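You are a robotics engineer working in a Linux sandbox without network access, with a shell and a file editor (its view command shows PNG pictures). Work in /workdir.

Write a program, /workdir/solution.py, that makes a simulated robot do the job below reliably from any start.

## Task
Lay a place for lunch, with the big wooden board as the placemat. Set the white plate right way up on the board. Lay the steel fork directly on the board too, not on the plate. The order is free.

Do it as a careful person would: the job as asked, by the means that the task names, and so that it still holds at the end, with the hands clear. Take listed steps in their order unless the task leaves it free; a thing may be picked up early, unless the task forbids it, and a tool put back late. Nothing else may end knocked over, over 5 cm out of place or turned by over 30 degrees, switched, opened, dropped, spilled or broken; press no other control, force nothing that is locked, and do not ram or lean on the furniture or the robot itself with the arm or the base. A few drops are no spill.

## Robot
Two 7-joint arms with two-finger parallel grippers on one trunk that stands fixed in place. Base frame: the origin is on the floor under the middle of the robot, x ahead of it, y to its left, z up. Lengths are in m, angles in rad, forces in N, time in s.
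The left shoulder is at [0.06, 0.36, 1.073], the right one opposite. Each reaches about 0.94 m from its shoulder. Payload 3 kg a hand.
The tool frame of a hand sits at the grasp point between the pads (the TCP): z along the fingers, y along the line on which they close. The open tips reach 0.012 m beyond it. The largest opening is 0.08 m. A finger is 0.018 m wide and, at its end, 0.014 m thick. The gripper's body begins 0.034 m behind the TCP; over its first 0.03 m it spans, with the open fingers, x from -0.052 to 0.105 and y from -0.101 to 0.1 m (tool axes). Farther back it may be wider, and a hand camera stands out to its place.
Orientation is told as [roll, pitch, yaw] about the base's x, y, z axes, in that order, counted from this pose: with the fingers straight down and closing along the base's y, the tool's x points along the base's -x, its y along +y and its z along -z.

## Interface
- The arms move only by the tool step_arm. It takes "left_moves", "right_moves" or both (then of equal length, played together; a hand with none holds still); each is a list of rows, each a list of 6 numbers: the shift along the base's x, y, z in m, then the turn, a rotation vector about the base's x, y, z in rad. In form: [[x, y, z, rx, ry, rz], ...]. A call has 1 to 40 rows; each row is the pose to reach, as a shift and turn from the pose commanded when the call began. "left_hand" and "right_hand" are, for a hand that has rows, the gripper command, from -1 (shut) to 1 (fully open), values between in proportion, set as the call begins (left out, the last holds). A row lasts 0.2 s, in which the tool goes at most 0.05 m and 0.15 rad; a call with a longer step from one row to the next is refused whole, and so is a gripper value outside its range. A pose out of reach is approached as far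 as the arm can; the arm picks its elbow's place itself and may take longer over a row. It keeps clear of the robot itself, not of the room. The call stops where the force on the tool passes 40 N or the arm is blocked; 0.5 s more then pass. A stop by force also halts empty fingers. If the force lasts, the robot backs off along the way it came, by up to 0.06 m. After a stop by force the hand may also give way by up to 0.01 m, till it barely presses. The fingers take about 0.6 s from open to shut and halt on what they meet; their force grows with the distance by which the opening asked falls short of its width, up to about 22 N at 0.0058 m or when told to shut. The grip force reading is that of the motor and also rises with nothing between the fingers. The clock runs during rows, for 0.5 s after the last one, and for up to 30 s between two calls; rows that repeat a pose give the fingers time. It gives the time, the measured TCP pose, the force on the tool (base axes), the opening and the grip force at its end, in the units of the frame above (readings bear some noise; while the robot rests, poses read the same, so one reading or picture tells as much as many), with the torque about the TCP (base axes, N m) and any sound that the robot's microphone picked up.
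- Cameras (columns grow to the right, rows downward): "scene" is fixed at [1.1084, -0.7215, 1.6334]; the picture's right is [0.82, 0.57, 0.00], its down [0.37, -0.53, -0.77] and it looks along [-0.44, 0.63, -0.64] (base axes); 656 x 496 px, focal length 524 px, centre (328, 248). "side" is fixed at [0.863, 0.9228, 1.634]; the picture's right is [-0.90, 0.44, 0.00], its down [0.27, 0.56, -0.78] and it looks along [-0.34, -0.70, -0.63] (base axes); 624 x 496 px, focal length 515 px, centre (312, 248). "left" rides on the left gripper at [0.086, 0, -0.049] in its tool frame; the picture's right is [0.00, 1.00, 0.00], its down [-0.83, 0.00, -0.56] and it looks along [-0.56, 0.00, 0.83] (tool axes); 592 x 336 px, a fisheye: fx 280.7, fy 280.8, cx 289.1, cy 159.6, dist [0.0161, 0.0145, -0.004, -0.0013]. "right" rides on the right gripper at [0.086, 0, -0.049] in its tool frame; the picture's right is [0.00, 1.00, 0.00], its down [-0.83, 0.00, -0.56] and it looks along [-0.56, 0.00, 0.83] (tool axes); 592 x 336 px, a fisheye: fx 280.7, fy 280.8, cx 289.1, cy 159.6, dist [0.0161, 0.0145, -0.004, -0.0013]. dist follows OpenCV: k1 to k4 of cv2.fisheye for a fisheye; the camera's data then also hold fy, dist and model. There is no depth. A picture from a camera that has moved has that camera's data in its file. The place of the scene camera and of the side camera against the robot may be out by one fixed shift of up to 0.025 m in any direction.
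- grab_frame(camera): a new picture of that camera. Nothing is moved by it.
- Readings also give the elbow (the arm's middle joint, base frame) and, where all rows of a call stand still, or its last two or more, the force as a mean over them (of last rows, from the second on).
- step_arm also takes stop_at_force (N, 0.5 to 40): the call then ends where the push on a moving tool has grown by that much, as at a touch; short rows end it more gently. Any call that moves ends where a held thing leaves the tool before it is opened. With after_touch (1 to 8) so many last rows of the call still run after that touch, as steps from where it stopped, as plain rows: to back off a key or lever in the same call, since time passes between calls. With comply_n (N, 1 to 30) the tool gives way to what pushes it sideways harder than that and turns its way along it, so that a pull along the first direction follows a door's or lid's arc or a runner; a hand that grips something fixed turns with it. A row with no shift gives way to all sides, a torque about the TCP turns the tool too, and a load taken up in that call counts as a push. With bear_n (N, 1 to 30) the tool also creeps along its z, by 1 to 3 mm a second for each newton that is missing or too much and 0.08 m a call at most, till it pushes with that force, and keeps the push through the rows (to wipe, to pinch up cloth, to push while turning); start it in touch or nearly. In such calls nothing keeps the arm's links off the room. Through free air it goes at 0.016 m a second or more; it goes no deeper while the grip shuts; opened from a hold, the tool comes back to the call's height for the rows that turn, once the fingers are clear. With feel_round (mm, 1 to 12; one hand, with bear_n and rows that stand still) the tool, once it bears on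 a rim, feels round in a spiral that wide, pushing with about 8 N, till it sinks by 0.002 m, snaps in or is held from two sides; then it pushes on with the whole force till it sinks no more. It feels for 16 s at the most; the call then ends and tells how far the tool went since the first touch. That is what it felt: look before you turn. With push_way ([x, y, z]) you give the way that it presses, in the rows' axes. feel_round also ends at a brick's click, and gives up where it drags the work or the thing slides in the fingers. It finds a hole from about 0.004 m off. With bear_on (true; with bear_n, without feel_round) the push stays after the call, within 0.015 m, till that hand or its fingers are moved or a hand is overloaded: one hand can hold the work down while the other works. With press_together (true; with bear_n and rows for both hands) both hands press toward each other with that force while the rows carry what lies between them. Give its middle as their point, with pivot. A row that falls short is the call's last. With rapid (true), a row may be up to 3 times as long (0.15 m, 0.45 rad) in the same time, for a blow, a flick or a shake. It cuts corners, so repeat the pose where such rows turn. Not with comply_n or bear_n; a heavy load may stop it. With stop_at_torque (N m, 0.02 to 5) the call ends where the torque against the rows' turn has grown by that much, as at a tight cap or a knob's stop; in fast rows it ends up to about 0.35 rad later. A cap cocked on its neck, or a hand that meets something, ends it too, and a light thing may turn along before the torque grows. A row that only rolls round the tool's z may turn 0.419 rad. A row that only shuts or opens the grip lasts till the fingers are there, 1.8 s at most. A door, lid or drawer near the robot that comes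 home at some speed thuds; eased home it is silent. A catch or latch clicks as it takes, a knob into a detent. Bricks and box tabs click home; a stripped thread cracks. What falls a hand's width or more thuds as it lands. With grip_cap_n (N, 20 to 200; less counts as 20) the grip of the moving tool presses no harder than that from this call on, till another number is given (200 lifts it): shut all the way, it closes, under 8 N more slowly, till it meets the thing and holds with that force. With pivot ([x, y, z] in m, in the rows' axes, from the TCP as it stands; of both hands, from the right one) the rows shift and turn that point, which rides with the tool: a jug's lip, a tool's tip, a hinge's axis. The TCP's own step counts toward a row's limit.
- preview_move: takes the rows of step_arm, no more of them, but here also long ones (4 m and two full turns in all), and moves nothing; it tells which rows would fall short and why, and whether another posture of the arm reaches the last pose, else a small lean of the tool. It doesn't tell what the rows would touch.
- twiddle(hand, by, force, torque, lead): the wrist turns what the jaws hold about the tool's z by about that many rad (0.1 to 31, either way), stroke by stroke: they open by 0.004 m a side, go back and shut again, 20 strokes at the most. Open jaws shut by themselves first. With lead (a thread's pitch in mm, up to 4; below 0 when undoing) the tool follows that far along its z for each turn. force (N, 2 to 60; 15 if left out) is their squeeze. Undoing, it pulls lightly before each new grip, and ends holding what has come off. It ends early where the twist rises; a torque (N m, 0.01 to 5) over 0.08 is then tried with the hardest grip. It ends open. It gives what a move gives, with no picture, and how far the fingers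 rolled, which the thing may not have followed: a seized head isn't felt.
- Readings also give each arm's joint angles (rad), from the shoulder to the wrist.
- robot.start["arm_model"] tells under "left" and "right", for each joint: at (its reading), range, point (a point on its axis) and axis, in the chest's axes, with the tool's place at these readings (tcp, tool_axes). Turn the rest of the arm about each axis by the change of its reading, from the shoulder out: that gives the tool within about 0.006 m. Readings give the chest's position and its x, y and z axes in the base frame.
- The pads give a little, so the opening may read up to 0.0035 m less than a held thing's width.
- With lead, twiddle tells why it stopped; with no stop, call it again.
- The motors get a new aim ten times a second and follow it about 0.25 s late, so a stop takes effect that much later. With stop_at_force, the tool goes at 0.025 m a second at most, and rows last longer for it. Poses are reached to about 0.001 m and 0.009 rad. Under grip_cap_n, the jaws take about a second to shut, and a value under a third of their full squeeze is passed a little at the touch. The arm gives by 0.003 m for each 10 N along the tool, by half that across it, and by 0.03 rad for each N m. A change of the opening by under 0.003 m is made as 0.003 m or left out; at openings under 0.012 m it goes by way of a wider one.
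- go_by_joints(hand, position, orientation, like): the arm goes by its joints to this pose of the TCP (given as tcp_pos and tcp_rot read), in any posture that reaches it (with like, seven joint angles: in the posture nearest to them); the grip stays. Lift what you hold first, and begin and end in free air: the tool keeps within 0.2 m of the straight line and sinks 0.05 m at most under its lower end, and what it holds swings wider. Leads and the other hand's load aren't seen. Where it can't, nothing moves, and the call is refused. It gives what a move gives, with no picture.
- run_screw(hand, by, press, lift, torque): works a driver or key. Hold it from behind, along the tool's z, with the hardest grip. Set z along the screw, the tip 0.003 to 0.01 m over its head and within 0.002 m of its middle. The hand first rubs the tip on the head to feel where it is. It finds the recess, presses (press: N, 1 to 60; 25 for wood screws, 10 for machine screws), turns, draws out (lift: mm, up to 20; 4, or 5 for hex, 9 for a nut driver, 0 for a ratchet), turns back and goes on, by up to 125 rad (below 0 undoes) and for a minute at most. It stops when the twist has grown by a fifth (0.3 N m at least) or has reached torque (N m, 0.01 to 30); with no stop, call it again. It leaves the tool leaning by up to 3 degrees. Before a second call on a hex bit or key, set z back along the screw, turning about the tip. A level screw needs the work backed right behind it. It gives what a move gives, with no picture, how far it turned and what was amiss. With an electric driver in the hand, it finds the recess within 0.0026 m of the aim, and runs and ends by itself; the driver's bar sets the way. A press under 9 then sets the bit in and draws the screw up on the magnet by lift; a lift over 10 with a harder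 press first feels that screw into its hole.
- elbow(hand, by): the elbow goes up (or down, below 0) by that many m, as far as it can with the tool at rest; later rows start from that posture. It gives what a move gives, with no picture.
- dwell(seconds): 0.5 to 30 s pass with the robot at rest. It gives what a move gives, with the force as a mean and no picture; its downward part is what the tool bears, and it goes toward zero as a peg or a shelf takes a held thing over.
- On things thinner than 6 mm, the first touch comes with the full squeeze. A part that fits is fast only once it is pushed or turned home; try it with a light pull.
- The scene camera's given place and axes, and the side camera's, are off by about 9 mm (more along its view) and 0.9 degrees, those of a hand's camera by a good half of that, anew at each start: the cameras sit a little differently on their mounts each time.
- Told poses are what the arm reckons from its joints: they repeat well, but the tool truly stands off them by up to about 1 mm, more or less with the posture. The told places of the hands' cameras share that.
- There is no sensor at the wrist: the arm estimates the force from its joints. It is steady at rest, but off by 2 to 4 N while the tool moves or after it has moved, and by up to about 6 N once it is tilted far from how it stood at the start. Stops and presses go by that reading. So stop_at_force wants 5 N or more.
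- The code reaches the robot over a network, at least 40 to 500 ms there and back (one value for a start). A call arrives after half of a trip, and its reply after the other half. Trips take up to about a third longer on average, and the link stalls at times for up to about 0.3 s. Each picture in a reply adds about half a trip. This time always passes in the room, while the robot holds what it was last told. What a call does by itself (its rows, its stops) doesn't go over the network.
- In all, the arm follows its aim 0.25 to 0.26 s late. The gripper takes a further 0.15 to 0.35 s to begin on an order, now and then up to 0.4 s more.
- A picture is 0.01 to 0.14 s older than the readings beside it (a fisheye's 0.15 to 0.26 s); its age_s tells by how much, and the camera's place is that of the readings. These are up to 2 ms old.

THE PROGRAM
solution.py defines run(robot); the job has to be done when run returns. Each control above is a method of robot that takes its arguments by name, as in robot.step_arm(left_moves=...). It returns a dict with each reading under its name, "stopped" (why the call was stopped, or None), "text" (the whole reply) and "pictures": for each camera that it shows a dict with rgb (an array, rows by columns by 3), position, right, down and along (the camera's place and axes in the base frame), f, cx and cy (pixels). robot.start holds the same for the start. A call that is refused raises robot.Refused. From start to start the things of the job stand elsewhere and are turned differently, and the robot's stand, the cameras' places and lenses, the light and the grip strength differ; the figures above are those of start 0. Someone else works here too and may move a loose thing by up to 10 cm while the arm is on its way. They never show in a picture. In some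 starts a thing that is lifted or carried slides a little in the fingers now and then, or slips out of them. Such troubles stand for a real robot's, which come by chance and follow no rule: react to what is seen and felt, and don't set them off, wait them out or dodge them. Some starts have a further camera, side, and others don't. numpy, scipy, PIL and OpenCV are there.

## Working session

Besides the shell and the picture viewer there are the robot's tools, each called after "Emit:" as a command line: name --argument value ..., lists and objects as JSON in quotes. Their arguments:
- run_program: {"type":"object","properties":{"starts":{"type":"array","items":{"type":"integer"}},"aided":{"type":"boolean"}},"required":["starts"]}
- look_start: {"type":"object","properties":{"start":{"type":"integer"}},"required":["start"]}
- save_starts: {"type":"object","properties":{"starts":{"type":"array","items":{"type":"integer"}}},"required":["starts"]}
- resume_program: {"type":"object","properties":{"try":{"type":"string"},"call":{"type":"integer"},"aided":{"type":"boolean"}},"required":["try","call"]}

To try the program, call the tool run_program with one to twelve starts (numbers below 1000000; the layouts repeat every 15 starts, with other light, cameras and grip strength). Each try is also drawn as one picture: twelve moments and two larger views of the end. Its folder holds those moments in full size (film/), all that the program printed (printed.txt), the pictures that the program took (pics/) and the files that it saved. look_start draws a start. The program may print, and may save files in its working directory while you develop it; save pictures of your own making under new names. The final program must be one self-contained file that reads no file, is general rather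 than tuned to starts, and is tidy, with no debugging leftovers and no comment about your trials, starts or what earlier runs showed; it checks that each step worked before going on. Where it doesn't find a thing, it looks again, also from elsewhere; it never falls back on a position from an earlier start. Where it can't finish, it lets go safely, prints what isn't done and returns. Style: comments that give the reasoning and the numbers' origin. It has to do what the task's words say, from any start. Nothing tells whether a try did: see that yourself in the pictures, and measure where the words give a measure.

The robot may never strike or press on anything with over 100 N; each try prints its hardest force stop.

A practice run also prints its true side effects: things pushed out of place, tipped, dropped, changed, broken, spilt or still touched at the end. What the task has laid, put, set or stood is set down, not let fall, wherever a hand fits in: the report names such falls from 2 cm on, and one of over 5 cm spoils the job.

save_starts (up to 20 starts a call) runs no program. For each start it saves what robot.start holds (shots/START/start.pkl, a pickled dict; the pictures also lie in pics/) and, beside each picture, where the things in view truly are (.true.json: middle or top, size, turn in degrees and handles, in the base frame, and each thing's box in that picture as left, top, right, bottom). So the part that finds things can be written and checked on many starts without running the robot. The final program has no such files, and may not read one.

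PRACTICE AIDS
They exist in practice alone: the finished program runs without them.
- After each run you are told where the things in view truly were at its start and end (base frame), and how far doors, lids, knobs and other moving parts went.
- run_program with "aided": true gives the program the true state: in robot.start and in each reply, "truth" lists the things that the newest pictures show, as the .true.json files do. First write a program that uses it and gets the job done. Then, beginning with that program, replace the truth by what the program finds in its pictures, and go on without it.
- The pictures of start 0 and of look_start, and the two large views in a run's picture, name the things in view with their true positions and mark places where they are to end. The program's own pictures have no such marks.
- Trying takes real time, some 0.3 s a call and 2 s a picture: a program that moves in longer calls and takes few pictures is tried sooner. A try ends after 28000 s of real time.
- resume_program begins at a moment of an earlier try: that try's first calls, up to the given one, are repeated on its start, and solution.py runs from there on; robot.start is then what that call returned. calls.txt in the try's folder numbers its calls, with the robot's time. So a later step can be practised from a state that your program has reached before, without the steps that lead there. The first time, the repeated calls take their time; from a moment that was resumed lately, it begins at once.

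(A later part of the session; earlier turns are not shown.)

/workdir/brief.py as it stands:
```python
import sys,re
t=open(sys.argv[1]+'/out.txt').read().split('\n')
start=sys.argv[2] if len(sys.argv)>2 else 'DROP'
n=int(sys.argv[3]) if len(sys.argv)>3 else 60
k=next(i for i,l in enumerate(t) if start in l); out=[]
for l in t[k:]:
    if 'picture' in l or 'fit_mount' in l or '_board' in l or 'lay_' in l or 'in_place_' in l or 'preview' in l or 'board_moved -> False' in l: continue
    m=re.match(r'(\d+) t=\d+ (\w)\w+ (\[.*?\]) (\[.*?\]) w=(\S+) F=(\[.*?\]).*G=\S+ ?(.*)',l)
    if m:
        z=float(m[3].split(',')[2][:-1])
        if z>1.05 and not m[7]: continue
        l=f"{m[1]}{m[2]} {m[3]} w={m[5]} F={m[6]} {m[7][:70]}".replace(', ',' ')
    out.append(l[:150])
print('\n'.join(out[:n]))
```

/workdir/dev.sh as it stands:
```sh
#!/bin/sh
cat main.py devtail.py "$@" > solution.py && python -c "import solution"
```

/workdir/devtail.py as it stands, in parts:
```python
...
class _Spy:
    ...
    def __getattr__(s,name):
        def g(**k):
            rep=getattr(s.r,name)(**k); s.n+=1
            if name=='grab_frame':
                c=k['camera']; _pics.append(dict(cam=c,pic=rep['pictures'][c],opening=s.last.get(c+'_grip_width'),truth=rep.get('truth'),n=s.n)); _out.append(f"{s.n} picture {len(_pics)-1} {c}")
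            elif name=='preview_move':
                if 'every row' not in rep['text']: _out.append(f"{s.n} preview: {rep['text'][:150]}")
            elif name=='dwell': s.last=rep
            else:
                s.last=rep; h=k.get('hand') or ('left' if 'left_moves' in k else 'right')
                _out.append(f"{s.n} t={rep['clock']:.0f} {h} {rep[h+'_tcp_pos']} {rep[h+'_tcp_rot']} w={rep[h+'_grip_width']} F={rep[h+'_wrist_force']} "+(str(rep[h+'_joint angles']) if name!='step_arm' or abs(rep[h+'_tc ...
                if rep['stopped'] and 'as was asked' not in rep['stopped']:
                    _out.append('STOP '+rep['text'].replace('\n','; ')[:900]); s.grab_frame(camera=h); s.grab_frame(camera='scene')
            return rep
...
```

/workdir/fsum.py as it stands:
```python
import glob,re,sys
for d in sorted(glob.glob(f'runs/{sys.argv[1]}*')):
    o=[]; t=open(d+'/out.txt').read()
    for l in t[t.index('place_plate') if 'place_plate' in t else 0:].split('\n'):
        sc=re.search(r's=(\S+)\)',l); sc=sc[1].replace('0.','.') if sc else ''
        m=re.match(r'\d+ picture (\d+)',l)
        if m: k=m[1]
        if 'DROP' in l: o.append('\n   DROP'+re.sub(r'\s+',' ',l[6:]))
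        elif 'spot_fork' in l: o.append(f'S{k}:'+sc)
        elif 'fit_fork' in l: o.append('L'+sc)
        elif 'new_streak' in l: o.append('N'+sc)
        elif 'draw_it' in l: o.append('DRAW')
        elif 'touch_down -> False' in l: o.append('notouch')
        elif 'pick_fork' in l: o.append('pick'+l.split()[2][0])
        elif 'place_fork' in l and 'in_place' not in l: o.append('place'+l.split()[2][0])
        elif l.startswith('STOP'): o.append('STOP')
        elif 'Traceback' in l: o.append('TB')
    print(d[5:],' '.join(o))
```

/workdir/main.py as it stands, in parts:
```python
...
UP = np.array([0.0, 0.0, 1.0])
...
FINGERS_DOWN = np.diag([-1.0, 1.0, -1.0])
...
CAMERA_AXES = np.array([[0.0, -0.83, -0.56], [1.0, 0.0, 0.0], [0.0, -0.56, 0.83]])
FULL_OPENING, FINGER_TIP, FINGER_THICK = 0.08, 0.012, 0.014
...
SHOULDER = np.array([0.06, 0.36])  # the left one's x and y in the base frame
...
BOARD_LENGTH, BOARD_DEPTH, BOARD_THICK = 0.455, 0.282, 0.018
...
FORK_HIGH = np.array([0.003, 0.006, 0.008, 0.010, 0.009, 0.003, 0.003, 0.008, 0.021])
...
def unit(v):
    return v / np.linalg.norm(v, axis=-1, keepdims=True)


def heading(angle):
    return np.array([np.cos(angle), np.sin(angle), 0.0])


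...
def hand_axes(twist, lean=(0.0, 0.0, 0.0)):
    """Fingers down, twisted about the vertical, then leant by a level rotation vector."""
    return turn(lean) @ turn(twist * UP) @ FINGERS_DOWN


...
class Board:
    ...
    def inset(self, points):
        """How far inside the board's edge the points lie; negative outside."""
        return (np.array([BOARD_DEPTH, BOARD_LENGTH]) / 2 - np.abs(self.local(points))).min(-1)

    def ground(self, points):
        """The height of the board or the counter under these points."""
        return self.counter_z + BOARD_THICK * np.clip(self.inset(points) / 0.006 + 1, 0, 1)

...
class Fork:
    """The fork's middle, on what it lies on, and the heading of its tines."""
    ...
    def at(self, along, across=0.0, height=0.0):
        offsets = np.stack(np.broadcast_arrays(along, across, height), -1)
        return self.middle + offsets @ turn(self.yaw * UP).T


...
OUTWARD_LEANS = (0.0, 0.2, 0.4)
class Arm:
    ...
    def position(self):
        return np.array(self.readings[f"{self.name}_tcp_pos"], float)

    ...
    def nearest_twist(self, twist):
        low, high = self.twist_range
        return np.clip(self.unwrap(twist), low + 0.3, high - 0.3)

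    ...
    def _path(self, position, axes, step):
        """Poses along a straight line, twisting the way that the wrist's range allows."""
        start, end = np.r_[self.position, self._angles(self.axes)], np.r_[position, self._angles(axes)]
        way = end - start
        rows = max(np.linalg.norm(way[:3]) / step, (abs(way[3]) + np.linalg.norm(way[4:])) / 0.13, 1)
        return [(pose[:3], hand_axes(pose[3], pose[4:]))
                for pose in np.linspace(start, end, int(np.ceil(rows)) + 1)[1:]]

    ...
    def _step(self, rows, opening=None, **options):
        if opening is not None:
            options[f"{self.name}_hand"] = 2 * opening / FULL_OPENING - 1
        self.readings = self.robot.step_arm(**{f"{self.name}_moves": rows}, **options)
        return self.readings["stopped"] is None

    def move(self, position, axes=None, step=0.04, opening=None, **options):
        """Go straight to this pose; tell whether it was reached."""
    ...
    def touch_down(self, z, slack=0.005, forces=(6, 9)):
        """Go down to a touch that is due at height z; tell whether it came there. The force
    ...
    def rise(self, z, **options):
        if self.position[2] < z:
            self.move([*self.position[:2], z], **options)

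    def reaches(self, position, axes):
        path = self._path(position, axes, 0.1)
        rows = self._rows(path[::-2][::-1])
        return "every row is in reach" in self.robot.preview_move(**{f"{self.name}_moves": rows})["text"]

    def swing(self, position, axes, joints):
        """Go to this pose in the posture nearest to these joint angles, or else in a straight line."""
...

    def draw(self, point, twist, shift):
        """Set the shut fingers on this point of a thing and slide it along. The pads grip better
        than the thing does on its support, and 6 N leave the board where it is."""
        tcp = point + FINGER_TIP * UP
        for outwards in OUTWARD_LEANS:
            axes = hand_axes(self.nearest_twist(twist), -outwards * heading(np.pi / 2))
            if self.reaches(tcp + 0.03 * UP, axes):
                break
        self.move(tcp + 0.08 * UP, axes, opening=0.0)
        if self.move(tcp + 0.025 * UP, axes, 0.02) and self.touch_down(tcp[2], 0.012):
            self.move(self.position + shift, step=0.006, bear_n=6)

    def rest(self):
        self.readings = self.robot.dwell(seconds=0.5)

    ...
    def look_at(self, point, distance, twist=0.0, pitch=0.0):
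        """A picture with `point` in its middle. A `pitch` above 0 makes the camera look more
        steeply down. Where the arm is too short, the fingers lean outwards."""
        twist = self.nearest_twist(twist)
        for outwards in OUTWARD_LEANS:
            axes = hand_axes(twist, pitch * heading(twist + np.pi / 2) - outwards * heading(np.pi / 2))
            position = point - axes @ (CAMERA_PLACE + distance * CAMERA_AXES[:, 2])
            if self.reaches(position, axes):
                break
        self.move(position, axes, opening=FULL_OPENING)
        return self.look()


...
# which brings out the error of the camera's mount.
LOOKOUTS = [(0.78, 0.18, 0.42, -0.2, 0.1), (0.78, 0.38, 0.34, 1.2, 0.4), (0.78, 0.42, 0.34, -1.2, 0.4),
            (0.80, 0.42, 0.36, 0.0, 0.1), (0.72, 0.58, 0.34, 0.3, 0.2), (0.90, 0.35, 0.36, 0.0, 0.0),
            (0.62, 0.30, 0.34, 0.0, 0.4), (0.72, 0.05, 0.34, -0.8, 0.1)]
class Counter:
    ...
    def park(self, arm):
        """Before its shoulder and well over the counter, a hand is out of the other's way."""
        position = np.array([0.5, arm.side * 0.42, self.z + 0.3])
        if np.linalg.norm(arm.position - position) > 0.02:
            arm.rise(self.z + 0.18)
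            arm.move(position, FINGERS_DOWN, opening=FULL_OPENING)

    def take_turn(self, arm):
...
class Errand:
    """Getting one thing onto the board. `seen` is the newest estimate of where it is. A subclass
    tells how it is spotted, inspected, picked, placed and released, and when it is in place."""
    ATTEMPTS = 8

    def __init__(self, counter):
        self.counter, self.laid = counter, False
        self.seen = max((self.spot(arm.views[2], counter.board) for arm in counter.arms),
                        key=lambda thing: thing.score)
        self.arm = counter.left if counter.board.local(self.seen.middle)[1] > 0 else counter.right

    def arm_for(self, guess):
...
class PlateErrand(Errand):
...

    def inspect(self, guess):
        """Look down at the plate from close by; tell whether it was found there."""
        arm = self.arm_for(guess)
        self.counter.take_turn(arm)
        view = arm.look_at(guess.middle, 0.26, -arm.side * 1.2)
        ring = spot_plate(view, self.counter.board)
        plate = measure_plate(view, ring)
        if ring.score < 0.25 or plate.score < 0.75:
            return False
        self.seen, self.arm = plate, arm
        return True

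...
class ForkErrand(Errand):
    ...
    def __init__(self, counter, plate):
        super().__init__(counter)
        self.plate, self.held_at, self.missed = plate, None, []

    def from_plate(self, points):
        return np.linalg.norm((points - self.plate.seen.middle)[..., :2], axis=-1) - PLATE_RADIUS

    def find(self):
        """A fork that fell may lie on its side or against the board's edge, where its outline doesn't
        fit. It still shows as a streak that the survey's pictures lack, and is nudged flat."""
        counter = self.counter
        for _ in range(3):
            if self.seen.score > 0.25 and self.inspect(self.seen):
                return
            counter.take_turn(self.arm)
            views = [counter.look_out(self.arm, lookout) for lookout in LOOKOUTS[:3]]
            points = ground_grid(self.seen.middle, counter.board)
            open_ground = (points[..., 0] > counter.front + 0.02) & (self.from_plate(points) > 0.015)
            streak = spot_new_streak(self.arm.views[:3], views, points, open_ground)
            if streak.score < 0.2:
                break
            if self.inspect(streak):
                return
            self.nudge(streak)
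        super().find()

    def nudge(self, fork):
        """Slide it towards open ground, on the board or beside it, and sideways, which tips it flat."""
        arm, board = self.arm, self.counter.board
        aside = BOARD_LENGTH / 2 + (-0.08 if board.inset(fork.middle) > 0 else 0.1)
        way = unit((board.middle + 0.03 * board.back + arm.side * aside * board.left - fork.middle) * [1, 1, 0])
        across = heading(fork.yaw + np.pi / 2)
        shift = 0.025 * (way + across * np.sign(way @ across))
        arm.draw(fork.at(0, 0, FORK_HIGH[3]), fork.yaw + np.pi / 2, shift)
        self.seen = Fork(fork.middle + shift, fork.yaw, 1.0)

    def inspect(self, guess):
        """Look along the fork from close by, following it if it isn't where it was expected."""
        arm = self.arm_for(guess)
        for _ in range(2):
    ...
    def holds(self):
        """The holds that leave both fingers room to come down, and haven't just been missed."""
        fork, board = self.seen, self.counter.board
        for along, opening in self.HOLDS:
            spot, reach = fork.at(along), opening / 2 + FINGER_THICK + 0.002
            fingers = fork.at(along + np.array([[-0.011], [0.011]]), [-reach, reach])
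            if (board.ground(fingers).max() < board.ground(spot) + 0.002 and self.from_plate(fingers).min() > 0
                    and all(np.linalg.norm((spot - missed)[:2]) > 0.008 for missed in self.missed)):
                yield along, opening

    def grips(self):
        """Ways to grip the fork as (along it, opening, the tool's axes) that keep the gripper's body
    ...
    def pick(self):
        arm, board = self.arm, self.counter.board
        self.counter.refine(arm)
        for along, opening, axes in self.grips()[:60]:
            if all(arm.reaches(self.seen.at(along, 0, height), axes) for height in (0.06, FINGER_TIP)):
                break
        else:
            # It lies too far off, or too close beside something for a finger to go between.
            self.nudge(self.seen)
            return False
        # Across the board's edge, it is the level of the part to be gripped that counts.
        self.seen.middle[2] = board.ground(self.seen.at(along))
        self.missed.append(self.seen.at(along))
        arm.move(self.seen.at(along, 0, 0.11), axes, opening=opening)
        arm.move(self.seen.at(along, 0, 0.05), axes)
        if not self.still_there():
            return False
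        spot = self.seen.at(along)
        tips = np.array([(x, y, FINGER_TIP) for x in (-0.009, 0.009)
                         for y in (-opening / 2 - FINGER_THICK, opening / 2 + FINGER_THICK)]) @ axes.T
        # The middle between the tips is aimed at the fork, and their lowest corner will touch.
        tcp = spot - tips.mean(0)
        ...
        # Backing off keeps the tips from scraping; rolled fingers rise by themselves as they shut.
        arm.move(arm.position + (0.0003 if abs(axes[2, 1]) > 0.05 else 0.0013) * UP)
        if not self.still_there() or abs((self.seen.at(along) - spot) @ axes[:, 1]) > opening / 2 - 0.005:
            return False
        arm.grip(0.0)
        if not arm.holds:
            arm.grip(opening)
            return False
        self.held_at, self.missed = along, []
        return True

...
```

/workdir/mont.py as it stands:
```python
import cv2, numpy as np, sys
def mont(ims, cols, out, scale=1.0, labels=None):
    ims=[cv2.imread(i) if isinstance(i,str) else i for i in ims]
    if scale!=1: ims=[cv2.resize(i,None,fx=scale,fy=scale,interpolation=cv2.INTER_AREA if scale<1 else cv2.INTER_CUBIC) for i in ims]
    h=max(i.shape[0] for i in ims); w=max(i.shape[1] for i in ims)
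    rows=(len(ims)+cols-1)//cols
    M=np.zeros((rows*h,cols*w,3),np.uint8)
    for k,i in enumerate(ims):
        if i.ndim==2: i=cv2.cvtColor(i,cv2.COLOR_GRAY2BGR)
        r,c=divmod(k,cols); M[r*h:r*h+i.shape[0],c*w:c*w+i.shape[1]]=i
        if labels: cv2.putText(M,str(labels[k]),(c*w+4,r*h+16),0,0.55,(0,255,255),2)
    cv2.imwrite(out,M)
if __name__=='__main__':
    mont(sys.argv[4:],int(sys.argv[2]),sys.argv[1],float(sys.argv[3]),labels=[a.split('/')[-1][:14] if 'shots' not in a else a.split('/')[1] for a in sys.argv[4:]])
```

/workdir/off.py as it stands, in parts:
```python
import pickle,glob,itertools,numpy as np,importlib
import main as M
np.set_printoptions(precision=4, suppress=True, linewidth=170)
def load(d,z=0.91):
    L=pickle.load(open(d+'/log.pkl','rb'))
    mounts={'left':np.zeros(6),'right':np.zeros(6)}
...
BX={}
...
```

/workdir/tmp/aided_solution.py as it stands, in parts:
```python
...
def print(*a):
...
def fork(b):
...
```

```bash
cd /workdir && grep -n "DROP" runs/017_start257/out.txt; python brief.py runs/017_start257 "DROP [0.017" 30 | cut -c1-120; echo ...; python brief.py runs/017_start257 "DROP [-0.011" 32 | cut -c1-120; python - <<'E'
from off import *
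from mont import mont
L=pickle.load(open('runs/017_start257/log.pkl','rb'))
ks=(13,18,19,24,29,35,41,46,53)
mont([np.ascontiguousarray(np.uint8(L[k]['pic']['rgb'])[...,::-1]) for k in ks],3,'tmp/m.png',0.9,ks)
E
```

```text
105:  DROP [0.017 0.01  0.489 0.047]
201:  DROP [0.02  0.002 0.498 0.043]
227:  DROP [-0.011  0.016 -0.247  0.046]
  DROP [0.017 0.01  0.489 0.047]
87r [0.7044 -0.3077 1.0405] w=0.03 F=[0.1 -1.3 2.7] 
88r [0.7046 -0.3077 1.0404] w=0.03 F=[0.2 -1.3 2.5] 
  spot_fork -> Fork([ 0.7222 -0.3107  0.9287] 0.763 s=0.29) 
  spot_fork -> Fork([ 0.7237 -0.3119  0.9287] 0.823 s=0.23) 
  spot_new_streak -> Fork([ 0.7298 -0.3074  0.9287] 0.733 s=0.36) 
  spot_fork -> Fork([ 0.7263 -0.3089  0.9287] 0.823 s=0.23) 
116r [0.73 -0.3069 1.0307] w=0.0 F=[-0.4 -0.5 0.9] 
117r [0.7297 -0.3076 0.9756] w=0.0 F=[-1.2 0.4 3.3] 
118r [0.7305 -0.308 0.9505] w=0.0 F=[-0.9 -1.4 3.3] stopped in row 10 (right hand): the force on the tool change
  touch_down -> True due 0.9507 at 0.9505
119r [0.7194 -0.2656 0.9522] w=0.0 F=[0.0 -2.1 6.7] 
  draw_it -> None 
120r [0.7191 -0.2643 1.0389] w=0.0 F=[-1.5 0.4 0.5] 
  spot_fork -> Fork([ 0.707  -0.2827  0.9287] -2.311 s=0.23) 
136r [0.7751 -0.4227 1.1649] w=0.0799 F=[-1.2 0.8 1.9]  REACH
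  spot_new_streak -> Fork([ 0.7166 -0.2696  0.9287] 0.785 s=0.50) 
  spot_fork -> Fork([ 0.7063 -0.2818  0.9287] -2.281 s=0.22) 
144r [0.7169 -0.2694 1.0303] w=0.0 F=[-2.6 -1.5 1.9] 
145r [0.7166 -0.2699 0.9761] w=0.0 F=[-1.2 -0.1 1.6] 
146r [0.7167 -0.2698 0.9525] w=0.0 F=[-1.5 -0.7 1.5] stopped in row 10 (right hand): the force on the tool change
  touch_down -> True due 0.9507 at 0.9525
147r [0.7151 -0.2339 0.953] w=0.0 F=[-0.2 -2.1 6.1] 
  draw_it -> None 
148r [0.7146 -0.2329 1.0388] w=0.0 F=[-0.9 -0.2 1.1] 
  spot_fork -> Fork([ 0.7056 -0.2482  0.9287] -2.236 s=0.22) 
  spot_new_streak -> Fork([ 0.7176 -0.2303  0.9287] 0.785 s=0.60) 
  spot_fork -> Fork([ 0.6756 -0.2736  0.9287] 0.875 s=0.20) 
173r [0.7183 -0.2311 1.0307] w=0.0 F=[-1.2 0.4 2.8] 
174r [0.7171 -0.2299 0.975] w=0.0 F=[-1.0 -0.1 -0.1] 
...
  DROP [-0.011  0.016 -0.247  0.046]
222r [0.7082 -0.3176 1.0409] w=0.0295 F=[-1.1 -1.2 1.6] 
  spot_fork -> Fork([ 0.7159 -0.3185  0.9239] -0.015 s=0.41) 
  spot_timer -> array(243, 3) 
228r [0.7159 -0.3185 1.0259] w=0.0 F=[-0.5 -1.3 2.6] 
229r [0.7161 -0.3189 0.9709] w=0.0 F=[-1.2 -0.4 1.2] 
230r [0.7163 -0.3187 0.9406] w=0.0 F=[-0.5 -0.2 3.8] stopped in row 11 (right hand): the force on the tool change
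  touch_down -> True due 0.9459 at 0.9406
231r [0.7237 -0.3666 0.932] w=0.0 F=[-0.1 1.6 1.2] 
  draw_it -> None 
  pick_fork -> False 
233r [0.7233 -0.3675 1.0406] w=0.0 F=[-2.0 1.4 1.0] 
234r [0.7234 -0.3674 1.0402] w=0.0 F=[-1.8 1.4 0.8] 
  spot_fork -> Fork([ 0.7473 -0.3157  0.9134] -3.097 s=0.36) 
  spot_fork -> Fork([ 0.7042 -0.3206  0.9213] -3.112 s=0.35) 
  spot_new_streak -> Fork([ 0.7412 -0.3196  0.9107] 0.052 s=0.63) 
264r [0.7716 -0.4193 1.1582] w=0.0799 F=[-1.2 -0.8 3.0]  REACH
  spot_fork -> Fork([ 0.7429 -0.3244  0.9107] 0.015 s=0.43) 
  spot_timer -> array(273, 3) 
270r [0.7718 -0.4191 1.1583] w=0.0 F=[-3.0 -0.7 0.0]  REACH
271r [0.7727 -0.4175 1.1564] w=0.0 F=[-1.6 -0.7 2.1]  REACH
  draw_it -> None 
  pick_fork -> False 
276r [0.7727 -0.4172 1.1564] w=0.0799 F=[-1.0 -2.5 2.5]  REACH
  spot_fork -> Fork([ 0.7343 -0.3243  0.9107] 0.015 s=0.46) 
  spot_timer -> array(274, 3) 
282r [0.7737 -0.4168 1.1553] w=0.0 F=[-1.5 -3.3 4.0]  REACH
283r [0.7745 -0.4157 1.1537] w=0.0 F=[-0.5 -2.2 2.7]  REACH
  draw_it -> None 
  pick_fork -> False 
288r [0.7746 -0.4152 1.1537] w=0.0799 F=[-1.2 -0.9 1.9]  REACH
  spot_fork -> Fork([ 0.7452 -0.3249  0.9116] 0.015 s=0.41) 
```

View /workdir/tmp/m.png

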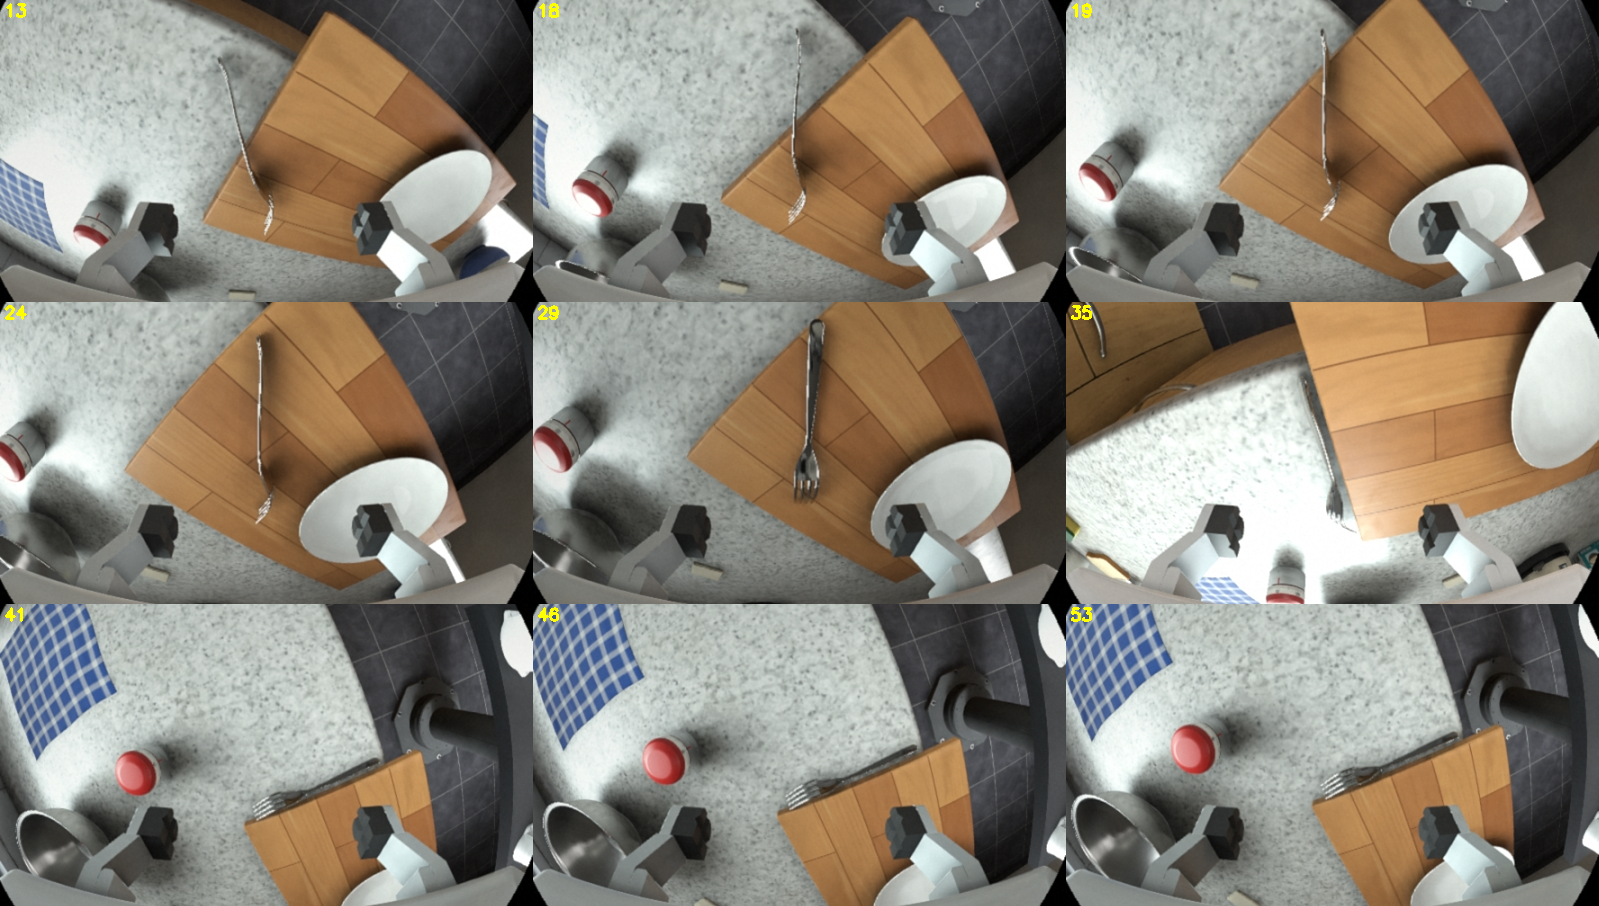

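```bash
cd /workdir && awk 'NR>=245 && NR<=285' runs/017_start257/out.txt | cut -c1-260; grep -n "^13[0-9] \|^14[0-3] " runs/017_start257/out.txt | cut -c1-260; python - <<'E'
import pickle,glob
s=pickle.load(open(sorted(glob.glob('shots/*/start.pkl'))[0],'rb'))
print(s['arm_model']['right']['range']); print(s['arm_model']['left']['range'])
E
grep -c REACH runs/*/out.txt | grep -v ":0"
```

```text
236 t=365 right [0.6806, -0.3664, 1.0666] [-0.005, 0.0, -0.021] w=0.0799 F=[0.1, 0.0, 0.6]  G=0.0 
238 picture 36 right
  spot_fork -> Fork([ 0.7473 -0.3157  0.9134] -3.097 s=0.36) 
239 preview: right hand would fall short: row 13 (row 13: joint 7 at its end (1 is at the shoulder); short by 0.001 m and 0.611 rad; another posture of the arm rea
240 preview: right hand would fall short: row 14 (row 14: joint 7 at its end (1 is at the shoulder); short by 0.001 m and 0.471 rad; another posture of the arm rea
241 preview: right hand would fall short: row 14 (row 14: joint 7 at its end (1 is at the shoulder); short by 0.0 m and 0.367 rad; another posture of the arm reach
242 t=374 right [0.7206, -0.3249, 1.0618] [-0.187, 0.253, 2.471] w=0.0799 F=[-2.2, -0.3, 1.2]  G=0.1 
243 t=376 right [0.7316, -0.3134, 1.0608] [0.018, 0.4, -3.088] w=0.0799 F=[-1.5, -2.2, 0.7]  G=0.0 
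245 picture 37 right
  spot_fork -> Fork([ 0.7042 -0.3206  0.9213] -3.112 s=0.35) 
247 t=386 right [0.6766, -0.2239, 1.1938] [-0.012, 0.012, 0.754] w=0.0799 F=[-0.7, -1.3, 1.3]  G=0.2 
248 t=388 right [0.6637, -0.2044, 1.2229] [0.0, 0.1, 0.201] w=0.0799 F=[-0.4, -0.8, 0.0]  G=0.0 
250 picture 38 right
251 preview: right hand would fall short: row 7 (row 7: the arm is stretched; short by 0.019 m and 0.122 rad; no clear posture reaches the last pose from here; it 
253 t=393 right [0.7288, -0.3742, 1.1616] [0.199, 0.332, -1.171] w=0.0799 F=[-0.5, 0.5, 0.1]  G=0.1 
255 picture 39 right
257 t=400 right [0.7726, -0.4185, 1.1654] [-0.08, 0.297, 0.9] w=0.0799 F=[-2.0, 0.1, 1.1]  G=0.1 
258 t=402 right [0.7762, -0.425, 1.1654] [-0.007, 0.401, 1.201] w=0.0799 F=[-0.9, -0.2, 2.5]  G=0.0 
260 picture 40 right
  spot_new_streak -> Fork([ 0.7412 -0.3196  0.9107] 0.052 s=0.63) 
261 preview: right hand would fall short: row 1, 2, 3, 4, 5, 6 (row 1: joint 4 at its end (1 is at the shoulder); short by 0.009 m and 0.052 rad; another posture o
262 preview: right hand would fall short: row 2, 3, 4, 5, 6, 7 (row 2: joint 4 at its end (1 is at the shoulder); short by 0.031 m and 0.209 rad; another posture o
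263 preview: right hand would fall short: row 1, 2, 3, 4, 5, 6, 7 (row 1: joint 4 at its end (1 is at the shoulder); short by 0.02 m and 0.122 rad; another posture
264 t=405 right [0.7716, -0.4193, 1.1582] [-0.051, 0.365, 1.131] w=0.0799 F=[-1.2, -0.8, 3.0]  G=0.1  REACH
266 picture 41 right
  spot_fork -> Fork([ 0.7429 -0.3244  0.9107] 0.015 s=0.43) 
  board_moved -> False 
  in_place_fork -> False 
  fit_mount -> (np.float64(0.9107000774350483), 2763) 18 pairs [-0.0018  0.0071 -0.0068 -0.002   0.0017 -0.0026]
  spot_timer -> array(273, 3) 
267 preview: right hand would fall short: row 1, 2, 3, 4 (row 1: joint 4 at its end (1 is at the shoulder); short by 0.028 m and 0.07 rad; another posture of the a
268 preview: right hand would fall short: row 1, 2, 3, 4 (row 1: joint 4 at its end (1 is at the shoulder); short by 0.053 m and 0.14 rad; another posture of the a
269 preview: right hand would fall short: row 1, 2, 3, 4, 5 (row 1: joint 4 at its end (1 is at the shoulder); short by 0.023 m and 0.07 rad; another posture of th
270 t=412 right [0.7718, -0.4191, 1.1583] [-0.047, 0.365, 1.131] w=0.0 F=[-3.0, -0.7, 0.0]  G=19.1  REACH
271 t=412 right [0.7727, -0.4175, 1.1564] [-0.038, 0.359, 1.141] w=0.0 F=[-1.6, -0.7, 2.1]  G=19.0  REACH
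  draw_it -> None 
  pick_fork -> False 
273 preview: right hand would fall short: row 1, 2, 3, 4, 5, 6 (row 1: joint 4 at its end (1 is at the shoulder); short by 0.021 m and 0.192 rad; another posture o
274 preview: right hand would fall short: row 1, 2, 3, 4, 5, 6, 7 (row 1: joint 4 at its end (1 is at the shoulder); short by 0.012 m and 0.087 rad; another postur
275 preview: right hand would fall short: row 1, 2, 3, 4, 5, 6, 7 (row 1: joint 4 at its end (1 is at the shoulder); short by 0.026 m and 0.192 rad; another postur
276 t=415 right [0.7727, -0.4172, 1.1564] [-0.049, 0.353, 1.128] w=0.0799 F=[-1.0, -2.5, 2.5]  G=0.1  REACH
139:131 t=210 right [0.7286, -0.3736, 1.1609] [0.199, 0.332, -1.164] w=0.0799 F=[0.2, 1.1, 1.1]  G=0.0 
140:133 picture 21 right
141:135 t=216 right [0.7719, -0.4195, 1.1647] [-0.086, 0.291, 0.899] w=0.0799 F=[-0.6, -1.8, 2.9]  G=0.1 
142:136 t=218 right [0.7751, -0.4227, 1.1649] [-0.037, 0.373, 1.092] w=0.0799 F=[-1.2, 0.8, 1.9]  G=0.2  REACH
143:138 picture 22 right
145:140 t=222 right [0.6862, -0.2997, 1.0707] [0.002, 0.002, 0.79] w=0.0799 F=[-1.1, -2.6, 2.5]  G=0.1 
146:142 picture 23 right
[[-2.86234, 2.86234], [-1.72788, 1.72788], [-2.86234, 2.86234], [0.10472, 3.03687], [-2.86234, 2.86234], [-0.57596, 3.12414], [-3.64774, 2.07694]]
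[[-2.86234, 2.86234], [-1.72788, 1.72788], [-2.86234, 2.86234], [0.10472, 3.03687], [-2.86234, 2.86234], [-0.57596, 3.12414], [-3.64774, 2.07694]]
runs/008_start202/out.txt:4
runs/008_start204/out.txt:3
runs/012_start216/out.txt:2
runs/012_start219/out.txt:3
runs/012_start222/out.txt:2
runs/012_start224/out.txt:3
runs/012_start225/out.txt:3
runs/012_start226/out.txt:1
runs/013_start228/out.txt:2
runs/013_start229/out.txt:4
runs/016_start249/out.txt:1
runs/016_start250/out.txt:1
runs/017_start257/out.txt:40
```

```bash
cd /workdir && grep -H REACH runs/012*/out.txt runs/016*/out.txt | sed 's/runs.//; s/.out.txt//; s/F=.*//' | cut -c1-130; grep -h "preview:" runs/01[5-7]*/out.txt | grep -v "joint 4" | sed 's/^[0-9]* //; s/row [0-9, ]*(row [0-9]*: //; s/short by.*//' | sort | uniq -c; grep -h -o "preview.*" runs/015_start245/out.txt; ls; ls *.py | wc -l
```

```text
012_start216:33 t=54 left [0.7217, -0.0826, 0.9943] [-0.005, 0.002, -0.006] w=0.0202 
012_start216:35 t=61 left [0.7191, -0.0817, 1.0055] [-0.003, 0.004, -0.006] w=0.0202 
012_start219:32 t=55 left [0.7453, -0.0466, 0.9837] [0.005, 0.0, 0.0] w=0.0199 
012_start219:33 t=56 left [0.744, -0.0446, 0.9945] [0.005, 0.0, 0.0] w=0.0199 
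012_start219:34 t=63 left [0.7428, -0.0438, 1.0052] [0.005, 0.0, 0.0] w=0.0199 
012_start222:33 t=57 left [0.7211, -0.0838, 0.9935] [-0.002, -0.002, -0.004] w=0.0198 
012_start222:34 t=64 left [0.7193, -0.0821, 1.0056] [-0.002, -0.002, -0.002] w=0.0198 
012_start224:32 t=51 left [0.7463, -0.0474, 0.9837] [-0.002, -0.002, 0.0] w=0.0198 
012_start224:33 t=53 left [0.7451, -0.0466, 0.993] [-0.002, -0.002, 0.0] w=0.0198 
012_start224:34 t=59 left [0.7428, -0.0459, 1.0045] [-0.002, -0.002, 0.0] w=0.0198 
012_start225:31 t=48 left [0.7612, -0.0255, 0.965] [0.0, 0.002, 0.0] w=0.0204 
012_start225:32 t=48 left [0.7597, -0.0246, 0.9767] [0.0, 0.002, 0.0] w=0.0204 
012_start225:33 t=55 left [0.7589, -0.0236, 0.9855] [-0.002, 0.0, 0.0] w=0.0204 
012_start226:34 t=57 left [0.6659, -0.135, 1.0562] [-0.002, -0.002, -0.002] w=0.0202 
016_start249:90 t=157 right [0.8239, -0.5835, 1.0256] [-0.021, 0.024, 2.527] w=0.0357 
016_start250:182 t=287 left [0.7756, 0.4231, 1.1637] [0.016, 0.382, -1.154] w=0.0797 
      3 preview: left hand would fall short: joint 7 at its end (1 is at the shoulder); 
     26 preview: left hand would fall short: the arm is stretched; 
     12 preview: right hand would fall short: joint 7 at its end (1 is at the shoulder); 
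     37 preview: right hand would fall short: the arm is stretched; 
preview: left hand would fall short: row 7 (row 7: the arm is stretched; short by 0.008 m and 0.052 rad; no clear posture reaches the last pose from here; it d
preview: right hand would fall short: row 7 (row 7: the arm is stretched; short by 0.011 m and 0.07 rad; no clear posture reaches the last pose from here; it d
brief.py
data.py
dev.sh
devtail.py
fsum.py
geo.py
kin.py
lib0.py
main.py
mont.py
off.py
pics
runs
see1.py
see2.py
shots
solution.py
start0
summ.py
t1.py
t10.py
t11.py
t12.py
t13.py
t14.py
t15.py
t16.py
t17.py
t2.py
t20.py
t21.py
t22.py
t23.py
t24.py
t3.py
t4.py
t5.py
t6.py
t7.py
t8.py
t9.py
tmp
x_dropfork.py
x_dropplate.py
38
```

```bash
cd /workdir && cat kin.py | head -50; python - <<'E'
import pickle,glob,numpy as np
np.set_printoptions(precision=4,suppress=True)
s=pickle.load(open(sorted(glob.glob('shots/*/start.pkl'))[0],'rb'))
m=s['arm_model']['right']
for k in m: print(k,np.array(m[k]).tolist())
print([k for k in s])
E
```

```text
import numpy as np, pickle
from lib0 import *
from scipy.optimize import least_squares
S=pickle.load(open('shots/2/start.pkl','rb'))
def fk(h,q,S=S):
    m=S['arm_model'][h]; R=np.eye(3); t=np.zeros(3); pts=[]
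    for i in range(7):
        p=np.array(m['point'][i]); a=np.array(m['axis'][i]); a=a/np.linalg.norm(a)
        pts.append(R@p+t+S['chest position'])
        Ri=Rot.from_rotvec(a*(q[i]-m['at'][i])).as_matrix()
        t=t+R@(p-Ri@p); R=R@Ri
    return R@np.array(m['tcp'])+t+S['chest position'], R@np.array(m['tool_axes']).T, pts
def ik(h,p,R,q0,w=0.003):
    m=S['arm_model'][h]; lo,hi=np.array(m['range']).T
    def res(q):
        a,b,_=fk(h,q)
        u=(q-(lo+hi)/2)/((hi-lo)/2)
        return np.r_[a-p,0.3*Rot.from_matrix(b@R.T).as_rotvec(),w*u**3]
    r=least_squares(res,np.clip(q0,lo+1e-3,hi-1e-3),bounds=(lo,hi))
    return r.x,np.linalg.norm(r.fun[:6]),np.min(np.r_[r.x-lo,hi-r.x])
if __name__=='__main__':
    np.set_printoptions(precision=2)
    print(fk('left',[0.709, -0.234, -0.726, 2.386, -2.848, 0.22, 1.145])[0])
    rng=np.random.default_rng(0)
    for name,p in (('grasp',[0.68,0.35,0.987]),('pre',[0.53,0.3,1.05]),('place',[0.6,-0.08,0.95])):
      for sgn in (1,-1):
        sols=[]
        for k in range(14):
            q0=np.array([0,0,0,2.2,0,0.5,0])+rng.normal(size=7)*[0.6,0.5,0.6,0.2,1.5,0.5,1.2]
            q,e,mg=ik('left',np.array(p),side_R(np.radians(28),sgn),q0)
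            if e<2e-3 and not any(np.abs(q-s).max()<0.2 for s in sols):
                sols.append(q); print(name,sgn,q,'margin %.2f'%mg,'elbow',fk('left',q)[2][3],'wrist',fk('left',q)[2][5])
at [0.09931, -0.32341, 0.09687, 2.20994, 0.03246, 1.2535, 0.18117]
range [[-2.86234, 2.86234], [-1.72788, 1.72788], [-2.86234, 2.86234], [0.10472, 3.03687], [-2.86234, 2.86234], [-0.57596, 3.12414], [-3.64774, 2.07694]]
point [[0.06, -0.36, 0.0], [0.06, -0.36, 0.0], [-0.0399, -0.37, 0.2996], [0.0368, -0.3543, 0.3257], [0.4205, -0.2813, 0.2844], [0.4205, -0.2813, 0.2844], [0.5071, -0.2654, 0.1774]]
axis [[0.0, 0.0, 1.0], [-0.0992, 0.9951, 0.0], [-0.3162, -0.0315, 0.9482], [-0.19, 0.9813, -0.0308], [0.9346, 0.1712, -0.3117], [-0.1802, 0.9836, 0.0], [0.0004, 0.0001, -1.0]]
slides [False, False, False, False, False, False, False]
tcp [0.5071, -0.2654, 0.0774]
tool_axes [[-1.0, 0.0001, -0.0004], [0.0001, 1.0, 0.0001], [0.0004, 0.0001, -1.0]]
['stopped', 'text', 'clock', 'left_tcp_pos', 'left_tcp_rot', 'left_wrist_force', 'left_ft_torque', 'left_grip_width', 'left_grasp_force', 'left_joint angles', 'left_elbow', 'right_tcp_pos', 'right_tcp_rot', 'right_wrist_force', 'right_ft_torque', 'right_grip_width', 'right_grasp_force', 'right_joint angles', 'right_elbow', 'chest position', 'chest axes', 'pictures', 'arm_model']
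```

```bash
cd /workdir && cat > t25.py <<'E'
import numpy as np, main as M
def need(position,axes,side=1):
    """shoulder-to-wrist distance at best"""
    hub=position-0.207*axes[:,2]-np.array([0.06,side*0.36,1.073])
    along=hub@axes[:,2]; lat=np.linalg.norm(hub-along*axes[:,2])
    return np.hypot(along,lat-0.088)
def pose(l,out,z=0.91):
    x,y,d,tw,p=l
    axes=M.hand_axes(tw,p*M.heading(tw+np.pi/2)-out*M.heading(np.pi/2))
    return np.array([x,y,z])-axes@(M.CAMERA_PLACE+d*M.CAMERA_AXES[:,2]),axes
if __name__=='__main__':
  for l in M.LOOKOUTS+[(0.75, 0.38, 0.34, 1.1, 0.3), (0.75, 0.42, 0.34, -1.1, 0.3),(0.76, 0.38, 0.33, 1.2, 0.25), (0.76, 0.42, 0.33, -1.2, 0.25)]:
    print(l,[round(need(*pose(l,o)),3) for o in (0,0.2,0.4)],np.round(pose(l,0)[0],3))
  for x in (0.8,0.83,0.85,0.87): print(x,round(need(np.array([x,0.55,0.922]),M.FINGERS_DOWN),3),round(need(np.array([x,0.55,1.02]),M.FINGERS_DOWN),3))
E
python t25.py
```

```text
(0.78, 0.18, 0.42, -0.2, 0.1) [np.float64(0.666), np.float64(0.559), np.float64(0.452)] [0.664 0.204 1.223]
(0.78, 0.38, 0.34, 1.2, 0.4) [np.float64(0.729), np.float64(0.639), np.float64(0.546)] [0.778 0.375 1.165]
(0.78, 0.42, 0.34, -1.2, 0.4) [np.float64(0.722), np.float64(0.632), np.float64(0.539)] [0.778 0.425 1.165]
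(0.8, 0.42, 0.36, 0.0, 0.1) [np.float64(0.664), np.float64(0.564), np.float64(0.466)] [0.71 0.42 1.17]
(0.72, 0.58, 0.34, 0.3, 0.2) [np.float64(0.669), np.float64(0.58), np.float64(0.49)] [0.667 0.563 1.159]
(0.9, 0.35, 0.36, 0.0, 0.0) [np.float64(0.701), np.float64(0.602), np.float64(0.507)] [0.784 0.35  1.16 ]
(0.62, 0.3, 0.34, 0.0, 0.4) [np.float64(0.641), np.float64(0.555), np.float64(0.464)] [0.615 0.3   1.165]
(0.72, 0.05, 0.34, -0.8, 0.1) [np.float64(0.655), np.float64(0.569), np.float64(0.484)] [0.664 0.108 1.152]
(0.75, 0.38, 0.34, 1.1, 0.3) [np.float64(0.687), np.float64(0.596), np.float64(0.503)] [0.736 0.353 1.164]
(0.75, 0.42, 0.34, -1.1, 0.3) [np.float64(0.685), np.float64(0.594), np.float64(0.502)] [0.736 0.447 1.164]
(0.76, 0.38, 0.33, 1.2, 0.25) [np.float64(0.681), np.float64(0.591), np.float64(0.5)] [0.745 0.343 1.152]
(0.76, 0.42, 0.33, -1.2, 0.25) [np.float64(0.681), np.float64(0.592), np.float64(0.502)] [0.745 0.457 1.152]
0.8 0.678 0.693
0.83 0.707 0.722
0.85 0.727 0.741
0.87 0.746 0.76
```

```bash
cd /workdir && python - <<'E'
s=open('main.py').read()
def rep(old,new):
    global s
    assert s.count(old)==1,(s.count(old),old)
    s=s.replace(old,new)
rep('''LOOKOUTS = [(0.78, 0.18, 0.42, -0.2, 0.1), (0.78, 0.38, 0.34, 1.2, 0.4), (0.78, 0.42, 0.34, -1.2, 0.4),
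            (0.80, 0.42, 0.36, 0.0, 0.1), (0.72, 0.58, 0.34, 0.3, 0.2), (0.90, 0.35, 0.36, 0.0, 0.0),''',
'''LOOKOUTS = [(0.78, 0.18, 0.42, -0.2, 0.1), (0.76, 0.38, 0.34, 1.2, 0.28), (0.76, 0.42, 0.34, -1.2, 0.28),
            (0.80, 0.42, 0.36, 0.0, 0.1), (0.72, 0.58, 0.34, 0.3, 0.2), (0.88, 0.35, 0.36, 0.0, 0.0),''')
rep('''    def reaches(self, position, axes):
        path = self._path(position, axes, 0.1)
''','''    def reaches(self, position, axes):
        """Whether the arm gets there with 12 mm to spare, which keeps its elbow bent by 0.35."""
        spare = 0.012 * unit(np.r_[position[:2] - SHOULDER * [1, self.side], 0.0])
        path = self._path(position + spare, axes, 0.1)
''')
old=s[s.index('    def draw(self, point, twist, shift):'):s.index('    def rest(self):')]
rep(old,'''    def unlock(self):
        """The elbow is straight at a reading of 0.47. Once past that, only a swing bends it again."""
        if self.readings[f"{self.name}_joint angles"][3] < 0.5:
            start = self.robot.start
            self.swing(np.array(start[f"{self.name}_tcp_pos"]), FINGERS_DOWN, start[f"{self.name}_joint angles"])

    def draw(self, point, twist, *shifts):
        """Set the shut fingers on this point of a thing and slide it along. The pads grip better
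        than the thing does on its support, and 6 N leave the board where it is. Going slowly,
        fingers that come down on the board's edge have time to sink onto what lies beside it."""
        tcp = point + FINGER_TIP * UP
        for outwards in OUTWARD_LEANS:
            axes = hand_axes(self.nearest_twist(twist), -outwards * heading(np.pi / 2))
            if self.reaches(tcp + 0.08 * UP, axes):
                break
        self.move(tcp + 0.08 * UP, axes, opening=0.0)
        if self.move(tcp + 0.025 * UP, axes, 0.02) and self.touch_down(tcp[2], 0.012):
            for shift in shifts:
                self._step(np.linspace(0, np.r_[shift, 0, 0, 0], 36).tolist(), bear_n=6)

''')
rep('''        twist = self.nearest_twist(twist)
        for outwards in OUTWARD_LEANS:
            axes = hand_axes(twist, pitch''','''        self.unlock()
        twist = self.nearest_twist(twist)
        for outwards in OUTWARD_LEANS:
            axes = hand_axes(twist, pitch''')
rep('''            arm.rise(self.z + 0.18)
''','''            arm.rise(self.z + 0.18)
            arm.unlock()
''')
old=s[s.index('    def nudge(self, fork):'):s.index('    def inspect(self, guess):\n        """Look along')]
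rep(old,'''    def nudge(self, fork):
        """Slide it towards open ground, on the board or beside it. It also goes sideways and a
        little back, since a fork that stands on its side tips over one way only."""
        arm, board = self.arm, self.counter.board
        aside = BOARD_LENGTH / 2 + (-0.08 if board.inset(fork.middle) > 0.02 else 0.1)
        way = unit((board.middle + 0.03 * board.back + arm.side * aside * board.left - fork.middle) * [1, 1, 0])
        across = heading(fork.yaw + np.pi / 2)
        across = across * np.sign(way @ across)
        shifts = 0.03 * (way + across), -0.012 * across
        arm.draw(fork.at(0, 0, FORK_HIGH[3]), fork.yaw + np.pi / 2, *shifts)
        self.seen, self.misses = Fork(fork.middle + sum(shifts), fork.yaw, 1.0), 0

''')
rep('self.plate, self.held_at, self.missed = plate, None, []','self.plate, self.held_at, self.misses = plate, None, 0')
rep('''        """The holds that leave both fingers room to come down, and haven't just been missed."""''','''        """The holds that leave both fingers room to come down to the fork's level."""''')
rep('''            if (board.ground(fingers).max() < board.ground(spot) + 0.002 and self.from_plate(fingers).min() > 0
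                    and all(np.linalg.norm((spot - missed)[:2]) > 0.008 for missed in self.missed)):
''','''            if board.ground(fingers).max() < board.ground(spot) + 0.002 and self.from_plate(fingers).min() > 0:
''')
rep('''        for along, opening, axes in self.grips()[:60]:
''','''        self.misses += 1
        for along, opening, axes in self.grips()[:60] if self.misses <= 3 else []:
''')
rep('''            # It lies too far off, or too close beside something for a finger to go between.
''','''            # It lies too far off, too close beside something, or so that the grip keeps missing it.
''')
rep('''        self.missed.append(self.seen.at(along))
''','')
rep('self.held_at, self.missed = along, []','self.held_at, self.misses = along, 0')
rep('        for _ in range(3):\n            if self.seen.score','        for _ in range(4):\n            if self.seen.score')
rep('ATTEMPTS = 8','ATTEMPTS = 10')
open('main.py','w').write(s)
d=open('devtail.py').read()
d=d.replace('''+f" G={rep[h+'_grasp_force']} "''','''+f" q4={rep[h+'_joint angles'][3]} G={rep[h+'_grasp_force']} "''')
open('devtail.py','w').write(d)
f=open('fsum.py').read()
f=f.replace("print(d[5:],' '.join(o))","print(d[5:],'minq4',min(map(float,re.findall(r'q4=(\\S+)',t))),'REACH',t.count('REACH'),' '.join(o))")
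open('fsum.py','w').write(f)
E
python - <<'E'
import numpy as np
a,b=0.3266,0.3928
for m in (0.005,0.012,0.02): print(m, np.arccos(((a+b-m)**2-a*a-b*b)/(2*a*b)))
E
sed -i 's/^OVER=.*/OVER=(-0.02,0.015); BACK=(0.0,0.05); YAW=(0,0.35); HIGH=(0.035,0.05)/' x_dropfork.py; ./dev.sh x_dropfork.py
```

```text
0.005 0.23694737228156362
0.012 0.3673867720718031
0.02 0.47475333851576135
```

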